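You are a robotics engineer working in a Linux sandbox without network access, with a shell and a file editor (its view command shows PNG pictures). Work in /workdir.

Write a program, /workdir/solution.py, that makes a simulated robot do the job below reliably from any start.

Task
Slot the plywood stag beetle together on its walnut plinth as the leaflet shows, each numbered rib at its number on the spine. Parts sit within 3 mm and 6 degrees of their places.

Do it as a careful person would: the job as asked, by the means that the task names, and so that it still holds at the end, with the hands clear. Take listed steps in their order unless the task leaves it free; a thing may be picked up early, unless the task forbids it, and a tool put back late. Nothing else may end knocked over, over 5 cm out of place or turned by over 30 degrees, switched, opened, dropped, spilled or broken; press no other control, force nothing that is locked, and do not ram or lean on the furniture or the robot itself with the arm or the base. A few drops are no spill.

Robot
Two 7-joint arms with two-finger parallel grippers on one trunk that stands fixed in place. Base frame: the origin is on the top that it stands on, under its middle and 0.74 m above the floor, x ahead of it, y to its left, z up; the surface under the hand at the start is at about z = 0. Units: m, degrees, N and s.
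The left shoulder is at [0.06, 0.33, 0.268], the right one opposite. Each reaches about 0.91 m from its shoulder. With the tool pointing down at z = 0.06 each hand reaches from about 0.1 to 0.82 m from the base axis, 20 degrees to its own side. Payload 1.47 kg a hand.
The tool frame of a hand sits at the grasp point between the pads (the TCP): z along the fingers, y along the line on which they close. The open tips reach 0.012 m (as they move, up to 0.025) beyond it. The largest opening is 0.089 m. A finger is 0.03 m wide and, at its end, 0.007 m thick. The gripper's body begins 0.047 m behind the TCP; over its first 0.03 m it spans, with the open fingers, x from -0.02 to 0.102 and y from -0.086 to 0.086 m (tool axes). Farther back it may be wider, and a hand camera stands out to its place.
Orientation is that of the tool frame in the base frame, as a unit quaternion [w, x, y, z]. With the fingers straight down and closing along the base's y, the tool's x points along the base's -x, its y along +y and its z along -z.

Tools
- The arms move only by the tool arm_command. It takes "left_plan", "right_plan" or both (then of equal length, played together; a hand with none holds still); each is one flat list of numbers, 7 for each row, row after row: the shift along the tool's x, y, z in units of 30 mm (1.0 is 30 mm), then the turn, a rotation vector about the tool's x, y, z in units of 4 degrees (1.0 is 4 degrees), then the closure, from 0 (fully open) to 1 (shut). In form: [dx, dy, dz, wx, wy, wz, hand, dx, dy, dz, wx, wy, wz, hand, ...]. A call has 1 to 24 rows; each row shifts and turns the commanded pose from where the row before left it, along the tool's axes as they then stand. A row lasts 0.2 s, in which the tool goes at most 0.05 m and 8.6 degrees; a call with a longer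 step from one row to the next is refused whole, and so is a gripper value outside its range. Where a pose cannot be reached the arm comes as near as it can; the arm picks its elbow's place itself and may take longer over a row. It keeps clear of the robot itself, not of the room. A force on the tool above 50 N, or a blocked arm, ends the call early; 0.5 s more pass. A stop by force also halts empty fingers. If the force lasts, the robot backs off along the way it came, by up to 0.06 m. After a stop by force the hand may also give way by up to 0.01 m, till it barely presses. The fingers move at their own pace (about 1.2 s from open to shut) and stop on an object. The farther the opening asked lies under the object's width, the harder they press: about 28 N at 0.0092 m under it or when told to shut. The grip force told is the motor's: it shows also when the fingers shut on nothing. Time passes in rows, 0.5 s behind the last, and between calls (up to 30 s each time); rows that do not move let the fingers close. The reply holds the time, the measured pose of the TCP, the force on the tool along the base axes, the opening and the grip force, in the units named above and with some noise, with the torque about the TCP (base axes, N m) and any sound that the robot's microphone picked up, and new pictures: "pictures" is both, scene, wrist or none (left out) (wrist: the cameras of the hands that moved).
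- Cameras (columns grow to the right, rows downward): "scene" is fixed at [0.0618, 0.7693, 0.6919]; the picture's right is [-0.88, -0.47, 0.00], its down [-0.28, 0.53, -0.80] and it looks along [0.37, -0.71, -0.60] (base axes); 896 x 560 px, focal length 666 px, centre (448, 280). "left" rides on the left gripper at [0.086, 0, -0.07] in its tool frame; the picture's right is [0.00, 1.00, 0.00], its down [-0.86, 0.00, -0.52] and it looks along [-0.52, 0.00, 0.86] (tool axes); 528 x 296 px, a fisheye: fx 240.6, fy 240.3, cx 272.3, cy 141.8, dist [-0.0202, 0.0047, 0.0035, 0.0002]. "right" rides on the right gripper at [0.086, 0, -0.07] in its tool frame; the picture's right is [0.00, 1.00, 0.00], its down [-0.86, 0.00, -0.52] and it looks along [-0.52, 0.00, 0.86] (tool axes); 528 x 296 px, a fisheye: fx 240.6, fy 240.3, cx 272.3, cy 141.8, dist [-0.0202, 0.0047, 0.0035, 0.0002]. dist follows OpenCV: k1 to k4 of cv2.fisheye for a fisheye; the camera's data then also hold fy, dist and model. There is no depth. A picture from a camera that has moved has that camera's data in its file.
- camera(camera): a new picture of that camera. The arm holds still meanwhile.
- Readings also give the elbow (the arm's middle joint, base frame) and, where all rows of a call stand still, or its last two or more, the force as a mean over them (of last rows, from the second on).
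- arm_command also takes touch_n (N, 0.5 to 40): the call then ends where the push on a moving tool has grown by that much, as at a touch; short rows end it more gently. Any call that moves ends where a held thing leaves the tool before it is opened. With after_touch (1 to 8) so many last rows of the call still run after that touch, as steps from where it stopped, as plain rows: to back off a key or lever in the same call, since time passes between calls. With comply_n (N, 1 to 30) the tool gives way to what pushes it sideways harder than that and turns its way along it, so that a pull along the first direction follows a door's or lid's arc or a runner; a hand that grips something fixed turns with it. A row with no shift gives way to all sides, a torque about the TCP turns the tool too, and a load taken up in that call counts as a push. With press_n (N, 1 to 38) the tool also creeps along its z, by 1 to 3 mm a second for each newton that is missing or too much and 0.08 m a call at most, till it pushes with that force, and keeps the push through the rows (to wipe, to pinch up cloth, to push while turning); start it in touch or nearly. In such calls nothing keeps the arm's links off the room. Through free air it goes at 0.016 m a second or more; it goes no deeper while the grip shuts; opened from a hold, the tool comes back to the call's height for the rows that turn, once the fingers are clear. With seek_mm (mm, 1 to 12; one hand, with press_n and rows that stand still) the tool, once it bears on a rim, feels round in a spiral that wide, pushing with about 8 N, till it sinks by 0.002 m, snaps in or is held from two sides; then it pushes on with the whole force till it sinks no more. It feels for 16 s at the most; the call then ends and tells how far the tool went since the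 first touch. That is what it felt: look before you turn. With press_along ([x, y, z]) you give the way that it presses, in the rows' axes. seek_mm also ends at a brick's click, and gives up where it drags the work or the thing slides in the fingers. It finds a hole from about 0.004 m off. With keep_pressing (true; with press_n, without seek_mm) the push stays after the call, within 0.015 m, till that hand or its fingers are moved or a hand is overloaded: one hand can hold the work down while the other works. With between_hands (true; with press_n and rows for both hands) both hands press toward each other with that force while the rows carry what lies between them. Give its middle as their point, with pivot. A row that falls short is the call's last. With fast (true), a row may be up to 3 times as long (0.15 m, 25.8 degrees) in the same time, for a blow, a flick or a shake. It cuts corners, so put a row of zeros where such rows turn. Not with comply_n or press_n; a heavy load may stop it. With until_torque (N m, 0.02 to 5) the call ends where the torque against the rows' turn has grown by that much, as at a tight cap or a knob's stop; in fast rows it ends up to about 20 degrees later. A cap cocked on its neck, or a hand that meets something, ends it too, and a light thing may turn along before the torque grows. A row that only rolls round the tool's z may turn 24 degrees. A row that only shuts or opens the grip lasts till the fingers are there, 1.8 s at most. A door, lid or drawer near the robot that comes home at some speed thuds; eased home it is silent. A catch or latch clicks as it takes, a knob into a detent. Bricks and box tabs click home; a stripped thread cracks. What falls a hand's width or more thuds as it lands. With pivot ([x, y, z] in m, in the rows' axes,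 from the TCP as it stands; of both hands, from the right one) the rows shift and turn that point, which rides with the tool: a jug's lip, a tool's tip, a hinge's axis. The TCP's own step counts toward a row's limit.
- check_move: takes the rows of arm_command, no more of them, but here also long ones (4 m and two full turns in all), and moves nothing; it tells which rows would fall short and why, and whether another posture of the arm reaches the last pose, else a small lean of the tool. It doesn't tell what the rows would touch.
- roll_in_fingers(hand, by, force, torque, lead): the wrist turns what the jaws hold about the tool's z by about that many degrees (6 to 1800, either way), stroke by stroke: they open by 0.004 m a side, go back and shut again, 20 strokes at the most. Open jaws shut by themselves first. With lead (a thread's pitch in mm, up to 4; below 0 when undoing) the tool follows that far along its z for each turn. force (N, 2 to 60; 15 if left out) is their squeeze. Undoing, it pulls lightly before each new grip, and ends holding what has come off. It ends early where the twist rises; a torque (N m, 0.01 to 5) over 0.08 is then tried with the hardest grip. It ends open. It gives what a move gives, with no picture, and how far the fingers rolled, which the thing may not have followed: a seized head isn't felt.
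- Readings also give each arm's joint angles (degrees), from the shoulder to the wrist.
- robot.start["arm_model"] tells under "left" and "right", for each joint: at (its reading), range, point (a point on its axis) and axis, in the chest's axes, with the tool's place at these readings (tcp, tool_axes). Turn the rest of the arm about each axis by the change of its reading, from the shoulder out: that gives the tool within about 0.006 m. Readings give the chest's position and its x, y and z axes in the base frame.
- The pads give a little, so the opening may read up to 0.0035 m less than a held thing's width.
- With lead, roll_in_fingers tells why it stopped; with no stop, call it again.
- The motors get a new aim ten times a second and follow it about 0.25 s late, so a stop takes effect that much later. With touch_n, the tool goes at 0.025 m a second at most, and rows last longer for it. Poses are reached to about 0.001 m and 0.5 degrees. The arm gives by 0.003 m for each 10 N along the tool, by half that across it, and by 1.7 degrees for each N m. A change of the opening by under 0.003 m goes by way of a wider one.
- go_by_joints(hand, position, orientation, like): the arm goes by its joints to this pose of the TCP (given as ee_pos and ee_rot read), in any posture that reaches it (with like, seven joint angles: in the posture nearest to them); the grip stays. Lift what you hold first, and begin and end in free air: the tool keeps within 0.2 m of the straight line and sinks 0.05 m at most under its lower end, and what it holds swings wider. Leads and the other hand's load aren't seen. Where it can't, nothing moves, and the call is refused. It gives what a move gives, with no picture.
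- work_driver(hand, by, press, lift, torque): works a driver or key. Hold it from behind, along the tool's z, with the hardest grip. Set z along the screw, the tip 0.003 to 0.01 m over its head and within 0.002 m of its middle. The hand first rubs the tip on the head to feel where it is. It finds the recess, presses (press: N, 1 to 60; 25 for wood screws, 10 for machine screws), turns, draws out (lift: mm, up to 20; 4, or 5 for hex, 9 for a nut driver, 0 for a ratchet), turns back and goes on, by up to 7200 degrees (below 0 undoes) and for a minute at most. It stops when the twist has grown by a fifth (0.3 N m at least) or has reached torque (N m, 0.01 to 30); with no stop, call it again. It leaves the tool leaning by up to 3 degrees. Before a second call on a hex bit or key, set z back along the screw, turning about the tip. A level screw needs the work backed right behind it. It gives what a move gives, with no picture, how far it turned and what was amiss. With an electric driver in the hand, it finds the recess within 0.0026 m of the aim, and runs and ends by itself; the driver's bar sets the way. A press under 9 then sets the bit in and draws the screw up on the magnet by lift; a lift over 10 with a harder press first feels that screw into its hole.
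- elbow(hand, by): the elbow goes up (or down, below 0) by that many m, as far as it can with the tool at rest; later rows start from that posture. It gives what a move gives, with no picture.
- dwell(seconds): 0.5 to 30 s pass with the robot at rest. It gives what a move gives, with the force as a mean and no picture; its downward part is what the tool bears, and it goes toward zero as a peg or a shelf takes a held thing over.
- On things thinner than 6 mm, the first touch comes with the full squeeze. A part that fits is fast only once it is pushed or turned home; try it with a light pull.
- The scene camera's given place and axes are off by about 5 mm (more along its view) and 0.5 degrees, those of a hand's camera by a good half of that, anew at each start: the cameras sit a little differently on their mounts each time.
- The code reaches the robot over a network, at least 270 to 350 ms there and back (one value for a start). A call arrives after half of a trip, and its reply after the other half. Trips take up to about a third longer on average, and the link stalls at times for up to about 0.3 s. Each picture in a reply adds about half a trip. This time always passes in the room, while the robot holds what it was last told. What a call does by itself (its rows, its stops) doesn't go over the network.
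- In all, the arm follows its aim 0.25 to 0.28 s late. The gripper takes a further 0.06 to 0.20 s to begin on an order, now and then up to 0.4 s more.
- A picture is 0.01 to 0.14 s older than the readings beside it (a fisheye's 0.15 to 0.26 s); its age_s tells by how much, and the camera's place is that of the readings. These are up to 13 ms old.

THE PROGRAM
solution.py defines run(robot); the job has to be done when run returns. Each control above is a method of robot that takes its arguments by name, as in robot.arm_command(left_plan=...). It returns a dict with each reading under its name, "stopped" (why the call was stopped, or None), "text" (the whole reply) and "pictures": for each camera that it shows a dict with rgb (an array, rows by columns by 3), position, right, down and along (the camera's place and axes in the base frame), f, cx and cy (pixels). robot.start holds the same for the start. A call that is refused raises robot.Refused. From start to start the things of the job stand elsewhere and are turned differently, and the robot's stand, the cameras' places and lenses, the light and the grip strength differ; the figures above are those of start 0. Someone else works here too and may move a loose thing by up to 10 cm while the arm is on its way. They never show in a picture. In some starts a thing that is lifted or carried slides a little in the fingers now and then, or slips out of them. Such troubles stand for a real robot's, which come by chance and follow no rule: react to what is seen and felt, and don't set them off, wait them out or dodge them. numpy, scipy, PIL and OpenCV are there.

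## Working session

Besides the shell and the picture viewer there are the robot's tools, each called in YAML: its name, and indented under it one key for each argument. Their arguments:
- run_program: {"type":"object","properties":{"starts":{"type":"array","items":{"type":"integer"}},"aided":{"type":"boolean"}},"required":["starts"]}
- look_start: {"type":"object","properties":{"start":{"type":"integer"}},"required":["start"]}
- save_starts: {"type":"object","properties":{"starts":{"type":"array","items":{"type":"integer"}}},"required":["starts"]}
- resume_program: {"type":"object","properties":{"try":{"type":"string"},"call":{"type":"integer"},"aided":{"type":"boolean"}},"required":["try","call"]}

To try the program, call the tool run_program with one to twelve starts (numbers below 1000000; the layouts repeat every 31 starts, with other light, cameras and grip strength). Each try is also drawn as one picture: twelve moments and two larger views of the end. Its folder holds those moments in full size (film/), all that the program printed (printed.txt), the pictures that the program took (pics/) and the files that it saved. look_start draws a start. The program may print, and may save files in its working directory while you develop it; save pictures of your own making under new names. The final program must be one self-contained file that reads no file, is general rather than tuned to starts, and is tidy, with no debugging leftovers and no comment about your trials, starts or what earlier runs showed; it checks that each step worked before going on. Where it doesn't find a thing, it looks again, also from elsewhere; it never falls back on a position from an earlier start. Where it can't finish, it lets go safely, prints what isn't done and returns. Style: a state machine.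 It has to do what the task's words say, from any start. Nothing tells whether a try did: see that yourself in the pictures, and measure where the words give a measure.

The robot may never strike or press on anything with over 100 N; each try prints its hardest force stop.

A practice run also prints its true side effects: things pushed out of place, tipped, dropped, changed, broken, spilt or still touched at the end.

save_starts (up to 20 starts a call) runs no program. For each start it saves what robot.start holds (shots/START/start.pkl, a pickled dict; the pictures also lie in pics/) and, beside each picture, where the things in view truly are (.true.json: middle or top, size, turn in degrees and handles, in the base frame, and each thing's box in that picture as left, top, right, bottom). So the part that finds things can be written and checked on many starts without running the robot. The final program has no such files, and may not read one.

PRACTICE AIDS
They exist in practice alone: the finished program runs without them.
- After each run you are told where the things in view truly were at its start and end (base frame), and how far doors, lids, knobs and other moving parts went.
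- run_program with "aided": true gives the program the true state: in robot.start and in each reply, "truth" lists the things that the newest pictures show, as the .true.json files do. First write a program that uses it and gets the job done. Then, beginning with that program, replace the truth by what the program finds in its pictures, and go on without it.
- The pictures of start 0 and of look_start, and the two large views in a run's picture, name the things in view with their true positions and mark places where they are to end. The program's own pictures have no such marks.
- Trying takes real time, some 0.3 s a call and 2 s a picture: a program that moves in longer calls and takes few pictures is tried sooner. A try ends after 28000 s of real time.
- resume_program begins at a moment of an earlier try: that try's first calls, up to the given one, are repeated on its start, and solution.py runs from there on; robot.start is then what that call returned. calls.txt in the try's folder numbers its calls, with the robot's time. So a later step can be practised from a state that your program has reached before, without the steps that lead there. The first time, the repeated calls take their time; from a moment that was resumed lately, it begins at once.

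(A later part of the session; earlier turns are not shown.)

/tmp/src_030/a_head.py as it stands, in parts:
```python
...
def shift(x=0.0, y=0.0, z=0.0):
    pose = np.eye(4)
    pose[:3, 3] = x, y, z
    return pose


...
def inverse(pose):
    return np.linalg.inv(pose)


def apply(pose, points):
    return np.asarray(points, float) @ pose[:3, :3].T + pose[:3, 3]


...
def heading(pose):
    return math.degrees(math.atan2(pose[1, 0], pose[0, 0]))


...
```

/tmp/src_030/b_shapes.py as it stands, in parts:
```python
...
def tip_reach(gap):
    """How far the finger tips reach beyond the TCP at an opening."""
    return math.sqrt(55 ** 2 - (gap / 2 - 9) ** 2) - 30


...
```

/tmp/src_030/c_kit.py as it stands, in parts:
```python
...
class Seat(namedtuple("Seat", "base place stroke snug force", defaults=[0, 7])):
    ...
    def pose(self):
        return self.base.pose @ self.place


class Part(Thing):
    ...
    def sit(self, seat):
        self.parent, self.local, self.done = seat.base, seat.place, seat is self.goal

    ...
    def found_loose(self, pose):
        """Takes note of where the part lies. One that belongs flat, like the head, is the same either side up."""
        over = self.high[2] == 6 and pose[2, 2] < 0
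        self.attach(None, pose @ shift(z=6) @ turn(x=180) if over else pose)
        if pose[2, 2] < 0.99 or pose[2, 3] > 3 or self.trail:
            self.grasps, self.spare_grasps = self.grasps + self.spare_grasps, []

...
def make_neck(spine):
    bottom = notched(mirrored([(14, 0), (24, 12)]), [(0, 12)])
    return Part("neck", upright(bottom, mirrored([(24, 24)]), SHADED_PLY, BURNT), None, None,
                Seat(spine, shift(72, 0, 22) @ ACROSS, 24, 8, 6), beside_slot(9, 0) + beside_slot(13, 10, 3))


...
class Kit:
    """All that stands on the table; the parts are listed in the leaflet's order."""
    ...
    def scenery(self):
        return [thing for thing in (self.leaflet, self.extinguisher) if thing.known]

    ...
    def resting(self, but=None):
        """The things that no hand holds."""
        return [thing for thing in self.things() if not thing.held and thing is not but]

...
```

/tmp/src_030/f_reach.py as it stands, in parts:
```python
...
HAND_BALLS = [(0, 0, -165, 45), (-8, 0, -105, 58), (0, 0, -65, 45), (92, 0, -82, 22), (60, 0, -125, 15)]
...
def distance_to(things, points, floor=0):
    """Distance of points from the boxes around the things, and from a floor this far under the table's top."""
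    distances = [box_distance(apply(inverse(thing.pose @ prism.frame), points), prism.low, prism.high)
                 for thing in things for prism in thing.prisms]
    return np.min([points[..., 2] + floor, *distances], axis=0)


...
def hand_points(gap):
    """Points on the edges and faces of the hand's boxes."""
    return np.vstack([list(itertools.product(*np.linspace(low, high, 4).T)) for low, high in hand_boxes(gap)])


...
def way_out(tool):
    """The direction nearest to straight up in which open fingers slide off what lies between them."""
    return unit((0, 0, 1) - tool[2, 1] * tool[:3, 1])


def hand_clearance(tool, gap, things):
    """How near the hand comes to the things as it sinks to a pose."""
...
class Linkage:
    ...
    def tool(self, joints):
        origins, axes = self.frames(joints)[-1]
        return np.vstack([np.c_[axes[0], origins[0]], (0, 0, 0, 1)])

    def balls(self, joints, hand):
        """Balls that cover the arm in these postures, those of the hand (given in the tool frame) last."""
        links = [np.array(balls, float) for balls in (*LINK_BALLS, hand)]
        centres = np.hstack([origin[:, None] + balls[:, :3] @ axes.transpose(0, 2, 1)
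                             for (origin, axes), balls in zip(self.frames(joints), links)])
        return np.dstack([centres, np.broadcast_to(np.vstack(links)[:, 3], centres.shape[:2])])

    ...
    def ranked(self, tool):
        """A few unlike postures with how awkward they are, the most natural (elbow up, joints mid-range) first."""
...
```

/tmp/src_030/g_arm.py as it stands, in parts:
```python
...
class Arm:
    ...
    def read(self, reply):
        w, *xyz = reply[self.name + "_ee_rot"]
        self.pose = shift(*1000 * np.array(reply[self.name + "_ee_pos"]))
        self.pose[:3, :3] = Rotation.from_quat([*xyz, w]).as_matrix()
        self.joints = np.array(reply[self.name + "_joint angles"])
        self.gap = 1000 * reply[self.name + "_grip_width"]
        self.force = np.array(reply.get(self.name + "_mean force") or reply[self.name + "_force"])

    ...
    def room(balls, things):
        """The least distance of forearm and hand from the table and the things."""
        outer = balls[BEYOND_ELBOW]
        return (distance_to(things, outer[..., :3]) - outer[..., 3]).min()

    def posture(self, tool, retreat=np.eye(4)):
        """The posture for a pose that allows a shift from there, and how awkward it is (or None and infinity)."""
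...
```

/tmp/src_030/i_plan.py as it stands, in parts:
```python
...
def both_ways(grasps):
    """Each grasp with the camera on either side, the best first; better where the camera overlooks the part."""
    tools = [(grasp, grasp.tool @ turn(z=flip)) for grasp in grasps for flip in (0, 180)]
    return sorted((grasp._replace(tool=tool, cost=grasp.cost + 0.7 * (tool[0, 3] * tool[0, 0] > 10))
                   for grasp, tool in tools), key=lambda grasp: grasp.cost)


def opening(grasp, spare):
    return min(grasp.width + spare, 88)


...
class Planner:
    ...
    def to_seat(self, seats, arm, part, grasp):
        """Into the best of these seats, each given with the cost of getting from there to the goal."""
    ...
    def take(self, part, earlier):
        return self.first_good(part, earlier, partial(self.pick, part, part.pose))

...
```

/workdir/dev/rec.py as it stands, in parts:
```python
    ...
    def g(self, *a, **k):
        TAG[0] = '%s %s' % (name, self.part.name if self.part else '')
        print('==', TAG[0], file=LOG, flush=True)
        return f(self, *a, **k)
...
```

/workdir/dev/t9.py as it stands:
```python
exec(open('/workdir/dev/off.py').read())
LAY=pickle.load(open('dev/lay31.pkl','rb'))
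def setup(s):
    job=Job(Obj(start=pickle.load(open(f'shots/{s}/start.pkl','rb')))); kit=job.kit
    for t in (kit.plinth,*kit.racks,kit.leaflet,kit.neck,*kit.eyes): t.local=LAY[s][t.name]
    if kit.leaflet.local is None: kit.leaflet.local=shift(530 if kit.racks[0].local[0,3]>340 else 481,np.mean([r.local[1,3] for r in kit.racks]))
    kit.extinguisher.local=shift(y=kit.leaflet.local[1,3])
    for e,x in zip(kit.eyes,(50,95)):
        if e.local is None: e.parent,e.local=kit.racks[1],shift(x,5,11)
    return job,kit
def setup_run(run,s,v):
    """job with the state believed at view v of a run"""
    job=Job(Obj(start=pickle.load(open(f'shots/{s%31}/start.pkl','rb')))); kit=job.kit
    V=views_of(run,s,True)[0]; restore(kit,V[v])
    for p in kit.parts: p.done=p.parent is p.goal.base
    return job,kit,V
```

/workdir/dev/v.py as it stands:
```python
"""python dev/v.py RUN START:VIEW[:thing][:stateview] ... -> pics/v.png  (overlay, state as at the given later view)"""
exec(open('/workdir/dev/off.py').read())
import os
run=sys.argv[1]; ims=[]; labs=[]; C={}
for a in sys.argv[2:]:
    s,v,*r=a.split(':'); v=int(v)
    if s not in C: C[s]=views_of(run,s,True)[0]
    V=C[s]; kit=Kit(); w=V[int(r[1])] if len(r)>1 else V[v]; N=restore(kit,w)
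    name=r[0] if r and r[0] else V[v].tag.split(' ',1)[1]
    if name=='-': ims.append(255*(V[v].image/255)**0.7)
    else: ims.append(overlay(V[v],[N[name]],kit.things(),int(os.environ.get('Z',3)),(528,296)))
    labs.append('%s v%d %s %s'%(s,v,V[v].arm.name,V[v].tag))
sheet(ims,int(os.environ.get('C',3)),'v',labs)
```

```bash
cd /workdir; grep -v "^   #" runs/030_start148/log.txt | cut -c1-190 | awk '/== choose spine/{f=1} f' | head -70
```

```text
== choose spine
== approach rib 1
     fit v80 0.92 | rack of the ribs [-0.5  0.4  0.   0.   0.  -0.1] | rack of the ribs 108/110
     fit v80 0.92 | rib 1 [ 0.  -0.  -0.   0.1 -0.  -0. ] | rib 1 23/23
== grip rib 1
== recover rib 1
== survey rib 1
   REFUSED go_by_joints it found no way there; nothing moved {'hand': 'right', 'position': [0.09745198643749177, -0.49691220460463154, 0.3319617832082516], 'orientation': [0.1143527493456850
   REFUSED go_by_joints it found no way there; nothing moved {'hand': 'right', 'position': [0.09745198643749177, -0.49691220460463154, 0.3319617832082516], 'orientation': [0.1143527493456850
   REFUSED go_by_joints it found no way there; nothing moved {'hand': 'right', 'position': [0.09745198643749177, -0.49691220460463154, 0.3319617832082516], 'orientation': [0.1143527493456850
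   REFUSED go_by_joints it found no way there; nothing moved {'hand': 'right', 'position': [0.09745198643749177, -0.49691220460463154, 0.3319617832082516], 'orientation': [0.1143527493456850
   REFUSED go_by_joints it found no way there; nothing moved {'hand': 'right', 'position': [0.09745198643749177, -0.49691220460463154, 0.3319617832082516], 'orientation': [0.1143527493456850
   REFUSED go_by_joints it found no way there; nothing moved {'hand': 'right', 'position': [0.09745198643749177, -0.49691220460463154, 0.3319617832082516], 'orientation': [0.1143527493456850
   REFUSED go_by_joints it found no way there; nothing moved {'hand': 'right', 'position': [0.09745198643749177, -0.49691220460463154, 0.3319617832082516], 'orientation': [0.1143527493456850
   REFUSED go_by_joints it found no way there; nothing moved {'hand': 'right', 'position': [0.09745198643749177, -0.49691220460463154, 0.3319617832082516], 'orientation': [0.1143527493456850
   REFUSED go_by_joints it found no way there; nothing moved {'hand': 'right', 'position': [0.09745198643749177, -0.49691220460463154, 0.3319617832082516], 'orientation': [0.1143527493456850
   REFUSED go_by_joints it found no way there; nothing moved {'hand': 'right', 'position': [0.09745198643749177, -0.49691220460463154, 0.3319617832082516], 'orientation': [0.1143527493456850
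   REFUSED go_by_joints it found no way there; nothing moved {'hand': 'right', 'position': [0.09745198643749177, -0.49691220460463154, 0.3319617832082516], 'orientation': [0.1143527493456850
   REFUSED go_by_joints it found no way there; nothing moved {'hand': 'right', 'position': [0.09745198643749177, -0.49691220460463154, 0.3319617832082516], 'orientation': [0.1143527493456850
   REFUSED go_by_joints it found no way there; nothing moved {'hand': 'right', 'position': [0.09745198643749177, -0.49691220460463154, 0.3319617832082516], 'orientation': [0.1143527493456850
   REFUSED go_by_joints it found no way there; nothing moved {'hand': 'right', 'position': [0.09745198643749177, -0.49691220460463154, 0.3319617832082516], 'orientation': [0.1143527493456850
   REFUSED go_by_joints it found no way there; nothing moved {'hand': 'right', 'position': [0.09745198643749177, -0.49691220460463154, 0.3319617832082516], 'orientation': [0.1143527493456850
   REFUSED go_by_joints it found no way there; nothing moved {'hand': 'right', 'position': [0.09745198643749177, -0.49691220460463154, 0.3319617832082516], 'orientation': [0.1143527493456850
   REFUSED go_by_joints it found no way there; nothing moved {'hand': 'right', 'position': [0.09745198643749177, -0.49691220460463154, 0.3319617832082516], 'orientation': [0.1143527493456850
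   REFUSED go_by_joints it found no way there; nothing moved {'hand': 'right', 'position': [0.09745198643749177, -0.49691220460463154, 0.3319617832082516], 'orientation': [0.1143527493456850
   REFUSED go_by_joints it found no way there; nothing moved {'hand': 'right', 'position': [0.09745198643749177, -0.49691220460463154, 0.3319617832082516], 'orientation': [0.1143527493456850
   REFUSED go_by_joints it found no way there; nothing moved {'hand': 'right', 'position': [0.09745198643749177, -0.49691220460463154, 0.3319617832082516], 'orientation': [0.1143527493456850
   REFUSED go_by_joints it found no way there; nothing moved {'hand': 'right', 'position': [0.09745198643749177, -0.49691220460463154, 0.3319617832082516], 'orientation': [0.1143527493456850
   REFUSED go_by_joints it found no way there; nothing moved {'hand': 'right', 'position': [0.09745198643749177, -0.49691220460463154, 0.3319617832082516], 'orientation': [0.1143527493456850
   REFUSED go_by_joints it found no way there; nothing moved {'hand': 'right', 'position': [0.09745198643749177, -0.49691220460463154, 0.3319617832082516], 'orientation': [0.1143527493456850
   REFUSED go_by_joints it found no way there; nothing moved {'hand': 'right', 'position': [0.09745198643749177, -0.49691220460463154, 0.3319617832082516], 'orientation': [0.1143527493456850
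   REFUSED go_by_joints it found no way there; nothing moved {'hand': 'right', 'position': [0.09745198643749177, -0.49691220460463154, 0.3319617832082516], 'orientation': [0.1143527493456850
   REFUSED go_by_joints it found no way there; nothing moved {'hand': 'right', 'position': [0.09745198643749177, -0.49691220460463154, 0.3319617832082516], 'orientation': [0.1143527493456850
   REFUSED go_by_joints it found no way there; nothing moved {'hand': 'right', 'position': [0.09745198643749177, -0.49691220460463154, 0.3319617832082516], 'orientation': [0.1143527493456850
   REFUSED go_by_joints it found no way there; nothing moved {'hand': 'right', 'position': [0.09745198643749177, -0.49691220460463154, 0.3319617832082516], 'orientation': [0.1143527493456850
   REFUSED go_by_joints it found no way there; nothing moved {'hand': 'right', 'position': [0.09745198643749177, -0.49691220460463154, 0.3319617832082516], 'orientation': [0.1143527493456850
   REFUSED go_by_joints it found no way there; nothing moved {'hand': 'right', 'position': [0.09745198643749177, -0.49691220460463154, 0.3319617832082516], 'orientation': [0.1143527493456850
   REFUSED go_by_joints it found no way there; nothing moved {'hand': 'right', 'position': [0.09745198643749177, -0.49691220460463154, 0.3319617832082516], 'orientation': [0.1143527493456850
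   REFUSED go_by_joints it found no way there; nothing moved {'hand': 'right', 'position': [0.09745198643749177, -0.49691220460463154, 0.3319617832082516], 'orientation': [0.1143527493456850
   REFUSED go_by_joints it found no way there; nothing moved {'hand': 'right', 'position': [0.09745198643749177, -0.49691220460463154, 0.3319617832082516], 'orientation': [0.1143527493456850
   REFUSED go_by_joints it found no way there; nothing moved {'hand': 'right', 'position': [0.09745198643749177, -0.49691220460463154, 0.3319617832082516], 'orientation': [0.1143527493456850
   REFUSED go_by_joints it found no way there; nothing moved {'hand': 'right', 'position': [0.09745198643749177, -0.49691220460463154, 0.3319617832082516], 'orientation': [0.1143527493456850
   REFUSED go_by_joints it found no way there; nothing moved {'hand': 'right', 'position': [0.09745198643749177, -0.49691220460463154, 0.3319617832082516], 'orientation': [0.1143527493456850
   REFUSED go_by_joints it found no way there; nothing moved {'hand': 'right', 'position': [0.09745198643749177, -0.49691220460463154, 0.3319617832082516], 'orientation': [0.1143527493456850
   REFUSED go_by_joints it found no way there; nothing moved {'hand': 'right', 'position': [0.09745198643749177, -0.49691220460463154, 0.3319617832082516], 'orientation': [0.1143527493456850
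   REFUSED go_by_joints it found no way there; nothing moved {'hand': 'right', 'position': [0.09745198643749177, -0.49691220460463154, 0.3319617832082516], 'orientation': [0.1143527493456850
   REFUSED go_by_joints it found no way there; nothing moved {'hand': 'right', 'position': [0.09745198643749177, -0.49691220460463154, 0.3319617832082516], 'orientation': [0.1143527493456850
   REFUSED go_by_joints it found no way there; nothing moved {'hand': 'right', 'position': [0.09745198643749177, -0.49691220460463154, 0.3319617832082516], 'orientation': [0.1143527493456850
   REFUSED go_by_joints it found no way there; nothing moved {'hand': 'right', 'position': [0.09745198643749177, -0.49691220460463154, 0.3319617832082516], 'orientation': [0.1143527493456850
   REFUSED go_by_joints it found no way there; nothing moved {'hand': 'right', 'position': [0.09745198643749177, -0.49691220460463154, 0.3319617832082516], 'orientation': [0.1143527493456850
   REFUSED go_by_joints it found no way there; nothing moved {'hand': 'right', 'position': [0.09745198643749177, -0.49691220460463154, 0.3319617832082516], 'orientation': [0.1143527493456850
   REFUSED go_by_joints it found no way there; nothing moved {'hand': 'right', 'position': [0.09745198643749177, -0.49691220460463154, 0.3319617832082516], 'orientation': [0.1143527493456850
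   REFUSED go_by_joints it found no way there; nothing moved {'hand': 'right', 'position': [0.09745198643749177, -0.49691220460463154, 0.3319617832082516], 'orientation': [0.1143527493456850
   REFUSED go_by_joints it found no way there; nothing moved {'hand': 'right', 'position': [0.09745198643749177, -0.49691220460463154, 0.3319617832082516], 'orientation': [0.1143527493456850
   REFUSED go_by_joints it found no way there; nothing moved {'hand': 'right', 'position': [0.09745198643749177, -0.49691220460463154, 0.3319617832082516], 'orientation': [0.1143527493456850
   REFUSED go_by_joints it found no way there; nothing moved {'hand': 'right', 'position': [0.09745198643749177, -0.49691220460463154, 0.3319617832082516], 'orientation': [0.1143527493456850
   REFUSED go_by_joints it found no way there; nothing moved {'hand': 'right', 'position': [0.09745198643749177, -0.49691220460463154, 0.3319617832082516], 'orientation': [0.1143527493456850
   REFUSED go_by_joints it found no way there; nothing moved {'hand': 'right', 'position': [0.09745198643749177, -0.49691220460463154, 0.3319617832082516], 'orientation': [0.1143527493456850
     fit v90 0.95 | plinth [-0.2 -0.   0.   0.   0.  -0.1] | plinth 1078/1168
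     fit v90 0.95 | rack of the ribs [ 0.3 -0.1  0.   0.   0.   0. ] | rack of the ribs 957/992
     fit v90 0.88 | rack of the spine [-0.   0.2  0.   0.   0.   0. ] | rack of the spine 1393/1414
     fit v90 0.96 | plinth [-0.2 -0.2  0.   0.   0.  -0. ] rack of the ribs [ 0.4 -0.4  0.   0.   0.  -0.2] rack of the spine [-0.2  0.   0.   0.   0.   0. ] | plinth 1097/1166 rack of the r
     settle v93 rib 1 3 0.59 2 [283.7 601.9  20.8] [ 76.  73. -64.]
     settle v96 rib 1 3 0.61 5 [528.8 645.   -2.1] [ 2.  7. 93.]
     settle v104 rib 1 3 0.65 14 [529.8 612.3  -0.9] [16. 15. 94.]
     settle v107 rib 1 3 0.61 4 [280.5 592.6  10.1] [-12.  19.  90.]
== recover rib 1
== survey rib 1
     fit v117 0.94 | plinth [0.2 0.1 0.  0.  0.  0.1] | plinth 1023/1137
     fit v117 0.95 | rack of the ribs [-0.5  0.3  0.   0.   0.   0.2] | rack of the ribs 1000/1052
```

```bash
cd /workdir && awk '/== approach rib 1/{f=1} f' runs/030_start148/log.txt | grep -v REFUSED | cut -c1-200 | head -22; grep -B3 -m1 REFUSED runs/030_start148/log.txt | cut -c1-500; grep -c REFUSED runs/030_*/log.txt; grep -A5 "== grip rib 1" runs/030_start148/log.txt | cut -c1-140 | tail -32
```

```text
== approach rib 1
   #236 t=564 l r1  at [326.1 422.8 233.4] err [ 0.2 -0.3 -0.1] F [-0.   0.1  0.1] gap 19.7 
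   #237 t=568 l go  at [244.3 631.8 106.6] err [ 0.1  0.4 -0.2] F [-0.4  0.5 -0.4] gap 19.7 [ -76.   22.    8.  113.   13.   88. -163.]
   #238 t=569 l r1 {'pictures': 'wrist'} at [244.5 631.8 106.7] err [ 0.3  0.4 -0.1] F [ 0.3  0.  -0.4] gap 19.7 
     fit v80 0.92 | rack of the ribs [-0.5  0.4  0.   0.   0.  -0.1] | rack of the ribs 108/110
     fit v80 0.92 | rib 1 [ 0.  -0.  -0.   0.1 -0.  -0. ] | rib 1 23/23
== grip rib 1
   #239 t=574 l r13 {'touch_n': 4} at [245.6 632.3  46.6] err [ 0.8  0.3 -0.2] F [-1.1 -0.7 -0.6] gap 19.7 
   #240 t=575 l r1  at [245.6 632.4  46.7] err [ 0.8  0.4 -0.1] F [ 0.  -0.1 -0.1] gap 0.2 
   #241 t=577 l r1  at [245.6 632.4  46.7] err [ 0.8  0.4 -0.1] F [-0.   0.1 -0. ] gap 19.9 
   #242 t=579 l r8  at [244.9 631.8 106.4] err [ 0.1 -0.2 -0.4] F [-0.8 -0.4 -0.5] gap 19.9 
== recover rib 1
== survey rib 1
   #243 t=580 r r1  at [273.8 270.3 189.4] err [-0.8 -0.7 -0.6] F [ 0.1 -0.3 -1.5] gap 12.6 
   #244 t=584 r go  at [ 450.1 -239.3  273.4] err [ 1.1  1.1 -0.1] F [ 0.1 -0.5 -0.2] gap 12.6 [ 13. -15.   0. 125.   0.  70.  44.]
   #245 t=586 r go  at [ 257.3 -527.9  329. ] err [-0.7  0.1 -1. ] F [0.9 0.7 0.4] gap 12.6 [-44. -39.  -1. 134.  -1.  85.   1.]
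   #246 t=591 l go  at [197.6 179.3 335.5] err [-0.2  0.3  0.3] F [ 1.   0.  -0.1] gap 19.9 [ 51. -73.   0. 152.  -3.  84.  11.]
   #247 t=592 l r1 {'pictures': 'wrist'} at [197.8 179.3 335.4] err [0.  0.3 0.2] F [-0.4  0.2 -0.4] gap 19.9 
   #248 t=594 l go  at [378.4 224.5 321.9] err [0.7 0.1 0.4] F [ 0.8 -0.3 -0.4] gap 19.9 [ 27. -52.  -1. 153. -17.  52.  33.]
   #249 t=595 l r1 {'pictures': 'wrist'} at [378.  224.4 322. ] err [ 0.3 -0.   0.5] F [0.3 0.3 0.3] gap 19.9 
   #250 t=597 l go  at [418.  494.5 321.5] err [ 0.3  0.1 -0. ] F [ 0.8  0.  -0.3] gap 19.9 [-31. -37.  -1. 144.  21.  48. -42.]
   #251 t=598 l r1 {'pictures': 'wrist'} at [418.  494.5 321.5] err [ 0.3  0.1 -0. ] F [-0.1  0.4 -0.1] gap 19.9 
   #262 t=618 l go  at [258.4 527.7 329.9] err [ 0.4 -0.3 -0.1] F [ 0.3  0.3 -0.4] gap 19.9 [-44. -39.  -1. 134.  -1.  85.   1.]
   #263 t=621 r go  at [ 187.4 -465.3  321.3] err [-0.3  0.3 -0.2] F [ 1.2 -0.5  0.2] gap 12.6 [-87. -74.  -2. 155.  29.  96. -83.]
   #264 t=622 r r1 {'pictures': 'wrist'} at [ 187.6 -465.4  321.1] err [-0.1  0.2 -0.4] F [-0.2  0.2 -0.3] gap 12.6 
   REFUSED go_by_joints it found no way there; nothing moved {'hand': 'right', 'position': [0.09745198643749177, -0.49691220460463154, 0.3319617832082516], 'orientation': [0.11435274934568505, 0.802707325039439, -0.562061719968767, 0.1633126510435207], 'like': [-85.93499869340981, -86.19463609233547, -0.12834403246038015, 156.0662366993568, 6.046756732022743, 87.94240833973544, -15.0]}
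runs/030_start148/log.txt:204
runs/030_start149/log.txt:5
runs/030_start150/log.txt:37
runs/030_start151/log.txt:2
runs/030_start152/log.txt:102
runs/030_start153/log.txt:4
runs/030_start158/log.txt:0
runs/030_start160/log.txt:102
runs/030_start162/log.txt:11
runs/030_start164/log.txt:0
runs/030_start166/log.txt:1
runs/030_start175/log.txt:0
   #581 t=1357 l r1  at [245.7 621.7  55.1] err [0.6 0.1 0.2] F [0.1 0.2 1. ] gap 0.0 
   #582 t=1359 l r1  at [245.8 621.1  54.4] err [ 0.7 -0.5 -0.5] F [0.2 0.3 1. ] gap 20.2 
   #583 t=1361 l r8  at [243.8 622.  115.3] err [-2.1  0.4  0.4] F [-0.2  0.5 -0.4] gap 20.2 
== recover rib 1
--
== grip rib 1
   #678 t=1612 l r13 {'touch_n': 4} at [245.1 628.4  51.8] err [-0.1  0.7  0.1] F [ 0.  -0.5 -0.4] gap 20.2 
   #679 t=1613 l r1  at [245.1 628.4  51.8] err [-0.1  0.7  0.1] F [ 0.1 -0.  -0.2] gap 0.0 
   #680 t=1614 l r1  at [245.1 628.4  51.8] err [-0.1  0.7  0.1] F [-0.2 -0.2 -0.2] gap 19.8 
   #681 t=1617 l r8  at [243.5 626.5 111.8] err [-2.  -1.2  0.1] F [-0.3 -0.7  0.9] gap 19.8 
== recover rib 1
--
== grip rib 1
   #747 t=1801 l r13 {'touch_n': 4} at [246.1 622.2  54.8] err [-0.  -0.3  0.2] F [-0.2 -0.2  0.5] gap 19.8 
   #748 t=1803 l r1  at [246.2 622.5  54.9] err [0.1 0.  0.3] F [0. 0. 0.] gap 0.0 
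   #749 t=1804 l r1  at [246.2 622.4  54.9] err [ 0.1 -0.1  0.3] F [ 0.  -0.1  0.1] gap 19.8 
   #750 t=1807 l r8  at [247.5 624.  116.5] err [-1.1  1.6  2. ] F [-0.3  0.9  0.4] gap 19.8 
== recover rib 1
--
== grip rib 1
   #846 t=2000 l r13 {'touch_n': 4} at [247.4 631.2  49.4] err [ 0.9 -0.2  0.7] F [-0.1  0.4  0.1] gap 19.8 
   #847 t=2002 l r1  at [247.4 631.4  49.6] err [0.9 0.  0.9] F [ 0.1  0.3 -0.1] gap 0.1 
   #848 t=2003 l r1  at [247.4 631.4  49.6] err [0.9 0.  0.9] F [ 0. -0. -0.] gap 20.1 
   #849 t=2006 l r8  at [249.  631.3 108.9] err [ 0.3 -0.   0.3] F [-0.4 -1.1 -0.6] gap 20.1 
== recover rib 1
--
== grip rib 1
   #943 t=2198 l r13 {'touch_n': 4} at [249.1 622.8  53.1] err [-0.1 -1.4  0.2] F [ 0.5  0.1 -0.6] gap 20.1 
   #944 t=2200 l r1  at [249.2 623.3  53.8] err [-0.  -0.9  0.9] F [-0.5  0.3  1. ] gap 0.0 
   #945 t=2201 l r1  at [249.1 623.1  53.6] err [-0.1 -1.1  0.7] F [0.2 0.1 0.7] gap 20.3 
   #946 t=2204 l r8  at [251.4 624.1 113.2] err [ 0.2 -0.1  0.4] F [0.1 0.  0.5] gap 20.3 
== recover rib 1
```

```bash
cd /workdir && grep -v "^   #\|REFUSED" runs/030_start148/log.txt | cut -c1-330 | sed -n 1,14p; python - <<'E'
exec(open('/workdir/dev/t9.py').read())
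job,kit,V=setup_run('030',148,80)
for t in (kit.plinth,*kit.racks,kit.parts[4]): print(t.name,t.pose[:3,3],heading(t.pose))
print(V[80].tool, inverse(kit.parts[4].pose)@V[80].tool)
E
Z=2 python dev/v.py 030 148:80 148:80:-
```

```text
== survey 
     settle v9 plinth 1 0.95 184 [279.6 272.1   3.9] [  0.   0. -16.]
     settle v9 plinth 1 0.32 -182 [ 288.7 -109.6   -0.9] [ 0.  0. 75.]
     settle v9 rack of the ribs 1 0.30 -533 [ 284.  -125.4   -4.5] [ 0.  0. 75.]
     settle v9 rack of the ribs 1 0.91 760 [312.5 538.1   5.1] [ -0.  -0. -90.]
     settle v9 rack of the spine 1 0.85 647 [ 284.  -125.6   -5.2] [  -0.   -0. -105.]
     settle v9 rack of the spine 1 0.25 -690 [313.1 536.8   1.5] [ 0.  0. 90.]
     fit v9 0.98 | plinth [-2.9 -3.   0.   0.   0.   0.1] rack of the ribs [ 3.3 -0.3  0.   0.   0.   0.1] rack of the spine [-1.  -2.1  0.   0.   0.  -0.2] cam [ 2.5  0.7  5.8  0.1  0.1 -0.1] cam [ 0.8  1.7 -6.5 -0.  -0.4  0.2] | plinth 1242/1287 rack of the ribs 804/816 rack of the spine 1148/1148
     settle v9 leaflet 10 0.78 211 [477.5 218.1   0. ] [ 0.  0. -1.]
     fit v15 0.98 | plinth [ 0.7 -0.3  0.   0.   0.   0. ] rack of the ribs [ 0.1  0.3  0.   0.   0.  -0. ] rack of the spine [0.  0.6 0.  0.  0.  0. ] cam [-0.7 -2.5 -0.2 -0.2  0.1  0. ] cam [-0.8 -2.1 -0.4 -0.2  0.1 -0. ] | plinth 2365/2457 rack of the ribs 1283/1311 rack of the spine 1409/1416
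     settle v18 right eye 3 0.93 80 [448.7 164.3   0. ] [0. 0. 0.]
     settle v18 right eye 3 0.93 80 [448.7 164.3   0. ] [0. 0. 0.]
     settle v21 left eye 3 0.82 52 [193.6  70.1   0. ] [ 0.  0. -0.]
     settle v21 left eye 3 0.80 50 [193.6  70.1   0. ] [ 0.  0. -1.]
plinth [276.85 269.65   0.  ] -16.084065773958844
rack of the ribs [312.34 534.7    0.  ] -89.91357873098094
rack of the spine [ 282.65 -124.28    0.  ] -104.72594132154889
rib 1 [244.24 597.59   6.  ] 90.08642126901906
[[  0.    -1.     0.   244.5 ]
 [ -0.71  -0.    -0.71 631.8 ]
 [  0.71   0.    -0.71 106.7 ]
 [  0.     0.     0.     1.  ]] [[ -0.71  -0.    -0.71  34.2 ]
 [ -0.     1.     0.    -0.31]
 [  0.71   0.    -0.71 100.7 ]
 [  0.     0.     0.     1.  ]]
```

View /workdir/pics/v.png

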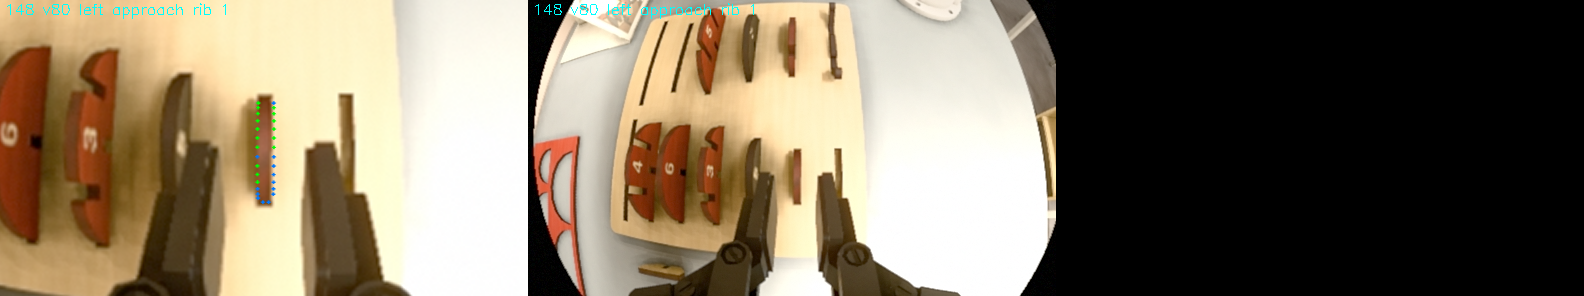

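```bash
cd /workdir && cat > dev/g1.py <<'E'
exec(open('/workdir/dev/off.py').read())
kit=Kit()
def bite(p,g):
    pr=p.prisms[0]; t=tip_reach(g.width)
    X,Z=np.meshgrid(np.arange(-14.5,15,1),np.arange(t-37.5,t,1))
    pts=apply(inverse(pr.frame)@g.tool,np.c_[X.ravel(),0*X.ravel(),Z.ravel()])
    ins=np.array([cv2.pointPolygonTest(np.float32(pr.loops[0]),(float(x),float(y)),False)>0 for x,y,_ in pts])
    return ins.sum(), (t-Z.ravel()[ins].min() if ins.any() else 0)
for p in kit.parts:
    print('%-16s'%p.name,' '.join('%d°:%d/%.0f'%(round(math.degrees(math.asin(-g.tool[0,2]))),*bite(p,g)) for g in p.grasps if g.width==6 and (g.tool[0,3]>=0 or 'rail' in p.name or p.name=='spine')),'| spare',' '.join('%d'%bite(p,g)[0] for g in p.spare_grasps if g.width==6))
E
python dev/g1.py
```

```text
wide leg arch    15°:543/24 30°:544/28 45°:588/38 60°:559/38 | spare 229 216 211 150 158 120 130
medium leg arch  15°:543/24 30°:551/30 45°:595/38 60°:580/38 | spare 220 209 208 150 158 120 130
narrow leg arch  15°:545/24 30°:563/32 45°:600/38 60°:631/38 | spare 218 193 201 150 158 120 130
spine            -60°:931/38 -45°:856/38 -30°:751/38 -15°:595/32 0°:591/28 15°:642/28 30°:673/30 45°:733/34 60°:805/38 | spare 299 138 172 247 261 300 286 341 243 252 258 270 299
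rib 1            0°:151/16 15°:89/10 30°:29/2 45°:0/0 60°:14/0 | spare 318 328 348 188 161 172 191
rib 2            0°:376/24 15°:277/18 30°:204/12 45°:182/10 60°:200/12 | spare 352 279 295 189 164 172 192
rib 3            0°:459/26 15°:398/22 30°:390/18 45°:357/16 60°:390/20 | spare 360 263 337 190 168 172 192
rib 4            0°:486/26 15°:428/22 30°:420/20 45°:452/20 60°:505/24 | spare 364 268 364 190 167 172 192
rib 5            0°:502/26 15°:446/22 30°:444/20 45°:471/22 60°:572/26 | spare 366 271 364 190 167 173 192
rib 6            0°:588/26 15°:531/22 30°:522/18 45°:564/20 60°:611/22 | spare 360 362 364 190 168 173 192
rib 7            0°:559/26 15°:496/22 30°:420/16 45°:394/14 60°:423/16 | spare 358 358 359 189 166 172 192
rib 8            0°:398/24 15°:297/18 30°:220/10 45°:209/8 60°:235/10 | spare 346 352 359 190 166 172 192
neck             0°:267/14 15°:223/14 30°:194/14 45°:162/12 60°:174/14 0°:198/10 15°:113/8 30°:41/6 45°:30/4 60°:71/8 | spare 195 177 162 252 267 240 217
left wing rail   0°:159/6 -19°:109/4 15°:159/10 30°:138/12 45°:108/14 -45°:109/12 | spare 372 359 335 168 141 138 158
right wing rail  0°:159/6 -19°:109/4 15°:159/10 30°:138/12 45°:108/14 -45°:109/12 | spare 372 359 335 168 141 138 158
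head              | spare 
left eye          | spare 
right eye         | spare 
title plate       | spare 195 179 179 195 180 224 210
feeler           0°:152/18 15°:118/16 30°:93/12 | spare 108 98 103 128 148 202 252
```

```bash
cd /workdir && cat dev/c3.py | head -40; cat > dev/g2.py <<'E'
exec(open('/workdir/dev/t9.py').read())
lean=lambda g: round(math.degrees(math.asin(-g.tool[0,2])))
for s in range(31):
    job,kit=setup(s); p=kit.parts[4]
    for q in kit.parts[:4]: q.sit(q.goal)
    a=job.planner.take(p,[])
    out='%d %s lean %d cost %.1f'%(s,a.arm.name,lean(a.grasp),a.cost) if a else '%d none'%s
    if not a or abs(lean(a.grasp))>15:
        p.grasps=[g for g in p.grasps if abs(lean(g))<=15]
        a=job.planner.take(p,[]); out+=' -> '+('%s lean %d cost %.1f'%(a.arm.name,lean(a.grasp),a.cost) if a else 'none')
    print(out,flush=True)
E
python dev/g2.py | tr '\n' ';'
```

```text
exec(open('/workdir/dev/t9.py').read())
def desc(st,p):
    g=st.grasp; return '%s w%d at %s dir %s c%.0f'%(st.arm.name[0],g.width,apply(g.tool,(0,0,tip_reach(g.width))).round(),g.tool[:3,2].round(1),st.cost)
def chain(job,p):
    line=''; t0=time.time()
    for _ in range(3):
        st=job.planner.take(p,[])
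        if not st: line+=' NONE'; break
        line+=' '+desc(st,p); p.parent,p.local=st.arm,inverse(st.grasp.tool); g=job.planner.give(p,st.grasp,[])
        if g.taker:
            line+=' > '+desc(g.taker,p); p.parent,p.local=g.taker.arm,inverse(g.taker.grasp.tool); g=job.planner.give(p,g.taker.grasp,[])
        line+=' > '+('goal' if g.seat is p.goal else 'seat' if g.seat else '??')
        if g.seat is p.goal or not g.seat: break
        p.sit(g.seat)
    print(line,'%.0fs'%(time.time()-t0),flush=True)
job,kit,V=setup_run('024',16,195); p=kit.eyes[1]; kit.extinguisher.local=shift(y=kit.leaflet.local[1,3])
p.found_loose(shift(212.8,-148.8,6.5)@turn(86,-32,-32)); chain(job,p)
R=kit.racks[1].pose
for a in (0,):
    e=(137 if a%180==0 else 132)
    p.found_loose(R@turn(z=a)@shift(e,20)@p.rests[1]); print(p.centre,end=''); chain(job,p)
job,kit,V=setup_run('024',27,313); p=kit.eyes[1]; kit.extinguisher.local=shift(y=kit.leaflet.local[1,3])
p.lose(); P=job.scout.recognise(V[310:313],p,np.array([346,24,10])); print(vec(P)); p.found_loose(P); chain(job,p)
0 right lean 0 cost 3.7;1 left lean 0 cost 3.9;2 left lean 0 cost 3.0;3 left lean 0 cost 3.0;4 right lean 0 cost 3.0;5 right lean 0 cost 3.0;6 right lean 0 cost 3.0;7 left lean 15 cost 6.6;8 left lean 0 cost 3.0;9 right lean 0 cost 3.0;10 left lean 0 cost 3.0;11 left lean -15 cost 7.5;12 left lean 0 cost 5.0;13 right lean 0 cost 3.0;14 left lean 0 cost 3.7;15 left lean 0 cost 3.2;16 left lean 0 cost 3.0;17 left lean 0 cost 3.0;18 left lean 0 cost 3.0;19 left lean 0 cost 3.0;20 left lean 0 cost 3.7;21 left lean 0 cost 3.0;22 left lean 0 cost 3.1;23 right lean 0 cost 3.1;24 left lean -45 cost 8.9 -> left lean 15 cost 13.4;25 left lean 0 cost 3.0;26 left lean -15 cost 6.6;27 left lean 0 cost 3.0;28 left lean 0 cost 3.0;29 left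 lean -15 cost 7.5;30 right lean 0 cost 3.0;
```

```bash
cd /workdir && grep -n "settle.* neck" runs/030_start152/log.txt | head -8 | cut -c1-120;  grep -n "settle.* neck" runs/030_start160/log.txt | head -8 | cut -c1-120; sed -n 1,187p src/f_reach.py
```

```text
75:     settle v25 neck 3 0.97 200 [593.5 462.9   0.2] [  -1.   -0. -150.]
76:     settle v25 neck 3 0.97 193 [593.7 463.    0. ] [  -0.   -0. -150.]
538:     settle v98 neck 3 0.98 124 [593.8 462.9   0.3] [-0.  0. 30.]
539:     settle v98 neck 3 0.98 124 [593.9 462.9   0. ] [-0.  0. 30.]
577:     settle v111 neck 3 0.96 137 [594.  463.    0.2] [   1.   -0. -150.]
578:     settle v111 neck 3 0.98 124 [593.9 462.9   0. ] [   0.   -0. -150.]
727:     settle v124 neck 3 0.98 127 [593.8 462.6  -0.1] [  -0.    0. -150.]
728:     settle v124 neck 3 0.98 127 [593.8 462.6   0. ] [  -0.    0. -150.]
68:     settle v24 neck 3 0.98 205 [ 211.3 -110.6    0.5] [ -0.  -0. -55.]
69:     settle v24 neck 3 0.95 190 [ 211.3 -110.5    0. ] [ -0.  -0. -55.]
624:     settle v108 neck 3 0.98 220 [ 220.4 -119.4    4. ] [ -32. -111.  105.]
625:     settle v108 neck 3 0.97 210 [ 220.5 -119.5    3. ] [ -32. -108.  108.]
661:     settle v121 neck 3 0.96 205 [ 220.4 -119.8    2.6] [ -31. -105.  111.]
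662:     settle v121 neck 3 0.96 206 [ 220.4 -119.8    3. ] [ -32. -108.  108.]
671:     settle v124 neck 3 0.98 232 [ 220.3 -119.5    3. ] [ -31. -108.  108.]
672:     settle v124 neck 3 0.98 230 [ 220.3 -119.5    3. ] [ -32. -108.  108.]
# ---------------------------------------------------------------- reach and clearance

UPPER_ARM, FOREARM, WRIST = np.array([52.5, 0, 293]), np.array([-77.5, 0, 342.5]), np.array([-76, 0, 246.8])
JOINT_RANGE = np.array([(-175, 175), (-116, 118), (-175, 175), (-3, 179), (-175, 175), (-95, 178), (-175, 175)])
FARTHEST = 690   # nothing of the robot goes farther ahead than this
# balls (x, y, z, radius) that cover the camera mast, the arm's links, and the hand without its fingers
MAST_BALLS = [(0, 0, z, 64) for z in (0, 40, 80)] + [(22 - 0.22 * z, 0, z, 42) for z in range(120, 760, 30)]
LINK_BALLS = ([(0, 0, 0, 100), (0, 0, 90, 95), (10, 0, 190, 70), (52, 0, 293, 95)],
              [(-60, 0, 70, 85), (-77, 0, 160, 55), (-77, 0, 250, 65), (-77, 0, 342, 70)], [(-76, 0, 20, 55)])
HAND_BALLS = [(0, 0, -165, 45), (-8, 0, -105, 58), (0, 0, -65, 45), (92, 0, -82, 22), (60, 0, -125, 15)]
BEYOND_SHOULDER, BEYOND_ELBOW = np.s_[:, 2:], np.s_[:, 5:]   # of an arm's balls


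def spin(angles, i, j):
    """Rotation matrices that turn axis i toward axis j."""
    angles = np.radians(angles)
    matrix = np.zeros(np.shape(angles) + (3, 3))
    matrix[..., 3 - i - j, 3 - i - j] = 1
    matrix[..., i, i] = matrix[..., j, j] = np.cos(angles)
    matrix[..., j, i], matrix[..., i, j] = np.sin(angles), -np.sin(angles)
    return matrix


def about_z(angles):
    return spin(angles, 0, 1)


def about_y(angles):
    return spin(angles, 2, 0)


def within_range(postures):
    return postures[((postures > JOINT_RANGE[:, 0] + 4) & (postures < JOINT_RANGE[:, 1] - 4)).all(1)]


def wrist_bend(postures):
    """By how much the wrist's joints in these postures differ from where the arm loses a freedom."""
    return np.c_[postures[:, 4] - np.copysign(90, postures[:, 4]), postures[:, 5] + 8]


def outward(pose):
    """The level direction in which a pose lies from the nearest of the robot's posts."""
    return unit(min((pose[:2, 3] - post for post in (*FEET, (0, 0))), key=np.linalg.norm))


def box_distance(points, low, high):
    """Signed distance of points from a box."""
    outside = np.moveaxis(np.maximum(low - points, points - high), -1, 0).copy()
    return np.linalg.norm(np.maximum(outside, 0), axis=0) + np.minimum(outside.max(0), 0)


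def distance_to(things, points, floor=0):
    """Distance of points from the boxes around the things, and from a floor this far under the table's top."""
    distances = [box_distance(apply(inverse(thing.pose @ prism.frame), points), prism.low, prism.high)
                 for thing in things for prism in thing.prisms]
    return np.min([points[..., 2] + floor, *distances], axis=0)


def ball_gap(a, b):
    """The least distance between two sets of balls."""
    a, b = a.reshape(-1, 1, 4), b.reshape(1, -1, 4)
    return (np.linalg.norm(a[..., :3] - b[..., :3], axis=-1) - a[..., 3] - b[..., 3]).min()


@lru_cache(None)
def hand_points(gap):
    """Points on the edges and faces of the hand's boxes."""
    return np.vstack([list(itertools.product(*np.linspace(low, high, 4).T)) for low, high in hand_boxes(gap)])


def hand_distance(tool, gap, points):
    """How near a hand is to the nearest of these points, up to 10 mm."""
    boxes = hand_boxes(round(gap))
    return box_distance(apply(inverse(tool), points)[:, None], boxes[:, 0], boxes[:, 1]).min(initial=10)


def way_out(tool):
    """The direction nearest to straight up in which open fingers slide off what lies between them."""
    return unit((0, 0, 1) - tool[2, 1] * tool[:3, 1])


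def hand_clearance(tool, gap, things):
    """How near the hand comes to the things as it sinks to a pose."""
    hand = apply(tool, hand_points(round(gap)))
    low, high = hand.min(0), hand.max(0)
    things = [thing for thing in things if box_distance(thing.centre, low, high) < thing.radius + 10]
    clearance = distance_to([thing for thing in things if not isinstance(thing, Part)], hand).min()
    if clearance < 0:
        return clearance
    points = np.vstack([np.empty((0, 3)), *(apply(thing.pose, thing.points) for thing in things)])
    points = points[((points > low - 10) & (points < high + 10)).all(1)]
    points = np.vstack([points - rise * way_out(tool) for rise in (0, 10, 25, 45)])
    return min(clearance, hand_distance(tool, gap, points[points[:, 2] > low[2] - 10]))


class Linkage:
    """The kinematics of one arm; side is 1 for the left and -1 for the right."""

    def __init__(self, side):
        self.shoulder = np.array([60, 330 * side, 268])
        self.signs = np.array([-side, 1, -side, 1, -side, 1, -side])
        own, other = FEET[::side]   # the robot keeps a hand much farther from the other arm than from its own
        self.fixtures = np.array([*MAST_BALLS, (*own, 268, 72), (*other, 268, 135),
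                                  *((*foot, z, radius) for foot, radius in ((own, 58), (other, 112))
                                    for z in range(0, 300, 40))])

    def frames(self, joints):
        """Origins and axes of the upper arm, the forearm, the wrist and the tool in these postures."""
        q = np.atleast_2d(joints) * self.signs
        upper = about_z(q[:, 0]) @ about_y(q[:, 1]) @ about_z(q[:, 2])
        fore = upper @ about_y(q[:, 3])
        last = fore @ about_z(q[:, 4]) @ about_y(q[:, 5])
        elbow = self.shoulder + upper @ UPPER_ARM
        wrist = elbow + fore @ FOREARM
        return [(np.broadcast_to(self.shoulder, elbow.shape), upper), (elbow, fore), (wrist, last),
                (wrist + last @ WRIST, last @ about_z(q[:, 6] + 180))]

    def tool(self, joints):
        origins, axes = self.frames(joints)[-1]
        return np.vstack([np.c_[axes[0], origins[0]], (0, 0, 0, 1)])

    def balls(self, joints, hand):
        """Balls that cover the arm in these postures, those of the hand (given in the tool frame) last."""
        links = [np.array(balls, float) for balls in (*LINK_BALLS, hand)]
        centres = np.hstack([origin[:, None] + balls[:, :3] @ axes.transpose(0, 2, 1)
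                             for (origin, axes), balls in zip(self.frames(joints), links)])
        return np.dstack([centres, np.broadcast_to(np.vstack(links)[:, 3], centres.shape[:2])])

    def solutions(self, tool):
        """All postures that reach a pose well within the joints' ranges, for each degree of the last joint."""
        q7 = np.arange(-170.0, 171)
        last = tool[:3, :3] @ about_z(-q7 - 180)
        back = np.einsum("nji,nj->ni", last, self.shoulder - tool[:3, 3] + last @ WRIST)
        a, b = np.linalg.norm(UPPER_ARM), np.linalg.norm(FOREARM)
        found = []
        with np.errstate(invalid="ignore"):
            q4 = np.degrees(np.arccos(((back ** 2).sum(1) - a * a - b * b) / (2 * a * b))
                            + math.atan2(*UPPER_ARM[::2]) - math.atan2(*FOREARM[::2]))
            seen = -(about_y(-q4) @ UPPER_ARM + FOREARM)
            for branch in (1, -1):
                q6 = np.degrees(branch * np.arccos(seen[:, 2] / np.hypot(back[:, 0], back[:, 2]))
                                - np.arctan2(back[:, 0], back[:, 2]))
                turned = np.einsum("nij,nj->ni", about_y(q6), back)
                q5 = np.degrees(np.arctan2(0, seen[:, 0]) - np.arctan2(turned[:, 1], turned[:, 0]))
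                upper = last @ about_y(-q6) @ about_z(-q5) @ about_y(-q4)
                for s in (1, -1):
                    first = np.degrees([np.arctan2(s * upper[:, 1, 2], s * upper[:, 0, 2]), s * np.arccos(upper[:, 2, 2]),
                                        np.arctan2(s * upper[:, 2, 1], -s * upper[:, 2, 0])])
                    found.append(np.c_[first.T, q4, wrap(q5), wrap(q6), q7] * self.signs)
            return within_range(np.vstack(found))

    def nearby(self, tool, joints):
        """The posture, if there is one, to which the least changes of the joints lead on the way to a pose."""
        for _ in range(4):
            origins, axes = self.frames(joints + 0.001 * np.eye(8, 7, -1))[-1]
            errors = np.c_[tool[:3, 3] - origins, 200 * (tool[:3, :3] - axes).reshape(8, 9)]
            joints = joints + 0.001 * np.linalg.lstsq((errors[0] - errors[1:]).T, errors[0], rcond=1e-3)[0]
        return within_range(joints[None][[np.abs(errors[0]).max() < 1]])

    def track(self, start, end, joints):
        """The postures along a straight move without a turn (None if the arm cannot follow it smoothly)."""
        way, postures = (end - start)[:3, 3], [joints]
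        for share in np.linspace(0, 1, 1 + math.ceil(np.linalg.norm(way) / 30))[1:]:
            pose = shift(*share * way) @ start
            found = self.nearby(pose, postures[-1])
            found = found if len(found) else self.solutions(pose)
            steps = np.linalg.norm(found - postures[-1], axis=1)
            if steps.min(initial=360) > 30:
                return None
            postures.append(found[steps.argmin()])
        return np.array(postures)

    def ranked(self, tool):
        """A few unlike postures with how awkward they are, the most natural (elbow up, joints mid-range) first."""
        found = self.solutions(tool)
        found = found[(np.abs(found[:, [0, 2]]) < (140, 50)).all(1)]
        found = found[np.linalg.norm(wrist_bend(found), axis=1) > 28]
        slack = np.minimum(found - JOINT_RANGE[:, 0], JOINT_RANGE[:, 1] - found)
        cost = (found[:, 2] / 15) ** 2 + (found[:, 4] / 110) ** 4 + (np.clip(16 - slack, 0, None) ** 2).sum(1) / 60
        for _ in range(5):
            if len(found):
                best = found[cost.argmin()]
                yield best, cost.min()
                unlike = np.abs(found - best).max(1) > 12
                found, cost = found[unlike], cost[unlike]
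```

```bash
cd /workdir && cat > dev/why.py <<'E'
exec(open('/workdir/dev/t9.py').read())
exec(open('/workdir/dev/c3.py').read().split("job,kit,V=setup_run")[0])
def why(job,p):
    kit=job.kit
    for g in both_ways(p.grasps):
        for sym in p.turns:
            tool=p.pose@sym@g.tool
            if tool[2,2]>=0.1: continue
            gap=opening(g,6); c=hand_clearance(tool,gap,kit.resting(p))
            if distance_to([],apply(tool,hand_points(round(gap)))).min()<0: continue
            worst=min(kit.resting(p),key=lambda t:hand_clearance(tool,gap,[t])).name
            out=[]
            for arm in job.arms:
                R=list(arm.linkage.ranked(tool)); j,a=arm.posture(tool,shift(*38*way_out(tool)))
                b=[arm.linkage.balls(q,HAND_BALLS) for q,_ in R]
                out.append('%s n%d self %.0f scen %.0f awk %.1f'%(arm.name[0],len(R),max(map(arm.self_room,b),default=-99),max((arm.room(x,kit.scenery()) for x in b),default=-99),a))
            print('w%d'%g.width,tool[:3,3].round(),'z',tool[:3,2].round(1),'x',tool[:3,0].round(1),'clear %.1f'%c,worst if c<1 else '','|',*out)
E
python - <<'E'
exec(open('/workdir/dev/why.py').read())
job,kit,V=setup_run('030',152,99); p=kit.neck; kit.extinguisher.local=shift(y=kit.leaflet.local[1,3])
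print(p.pose[:3,3],kit.leaflet.pose[:3,3],kit.racks[0].pose[:3,3]); p.grasps=p.grasps[:2]; why(job,p)
print([ (a.name,[round(job.planner.to_seat([(0,p.goal)],a,p,g).cost,1) for g in both_ways(make_neck(kit.spine).grasps)]) for a in job.arms])
job,kit,V=setup_run('030',160,125); p=kit.neck; kit.extinguisher.local=shift(y=kit.leaflet.local[1,3]); p.found_loose(p.pose)
print(p.pose,kit.plinth.pose[:3,3]); why(job,p)
E
```

```text
Traceback (most recent call last):
  File "<stdin>", line 3, in <module>
TypeError: 'NoneType' object is not subscriptable
```

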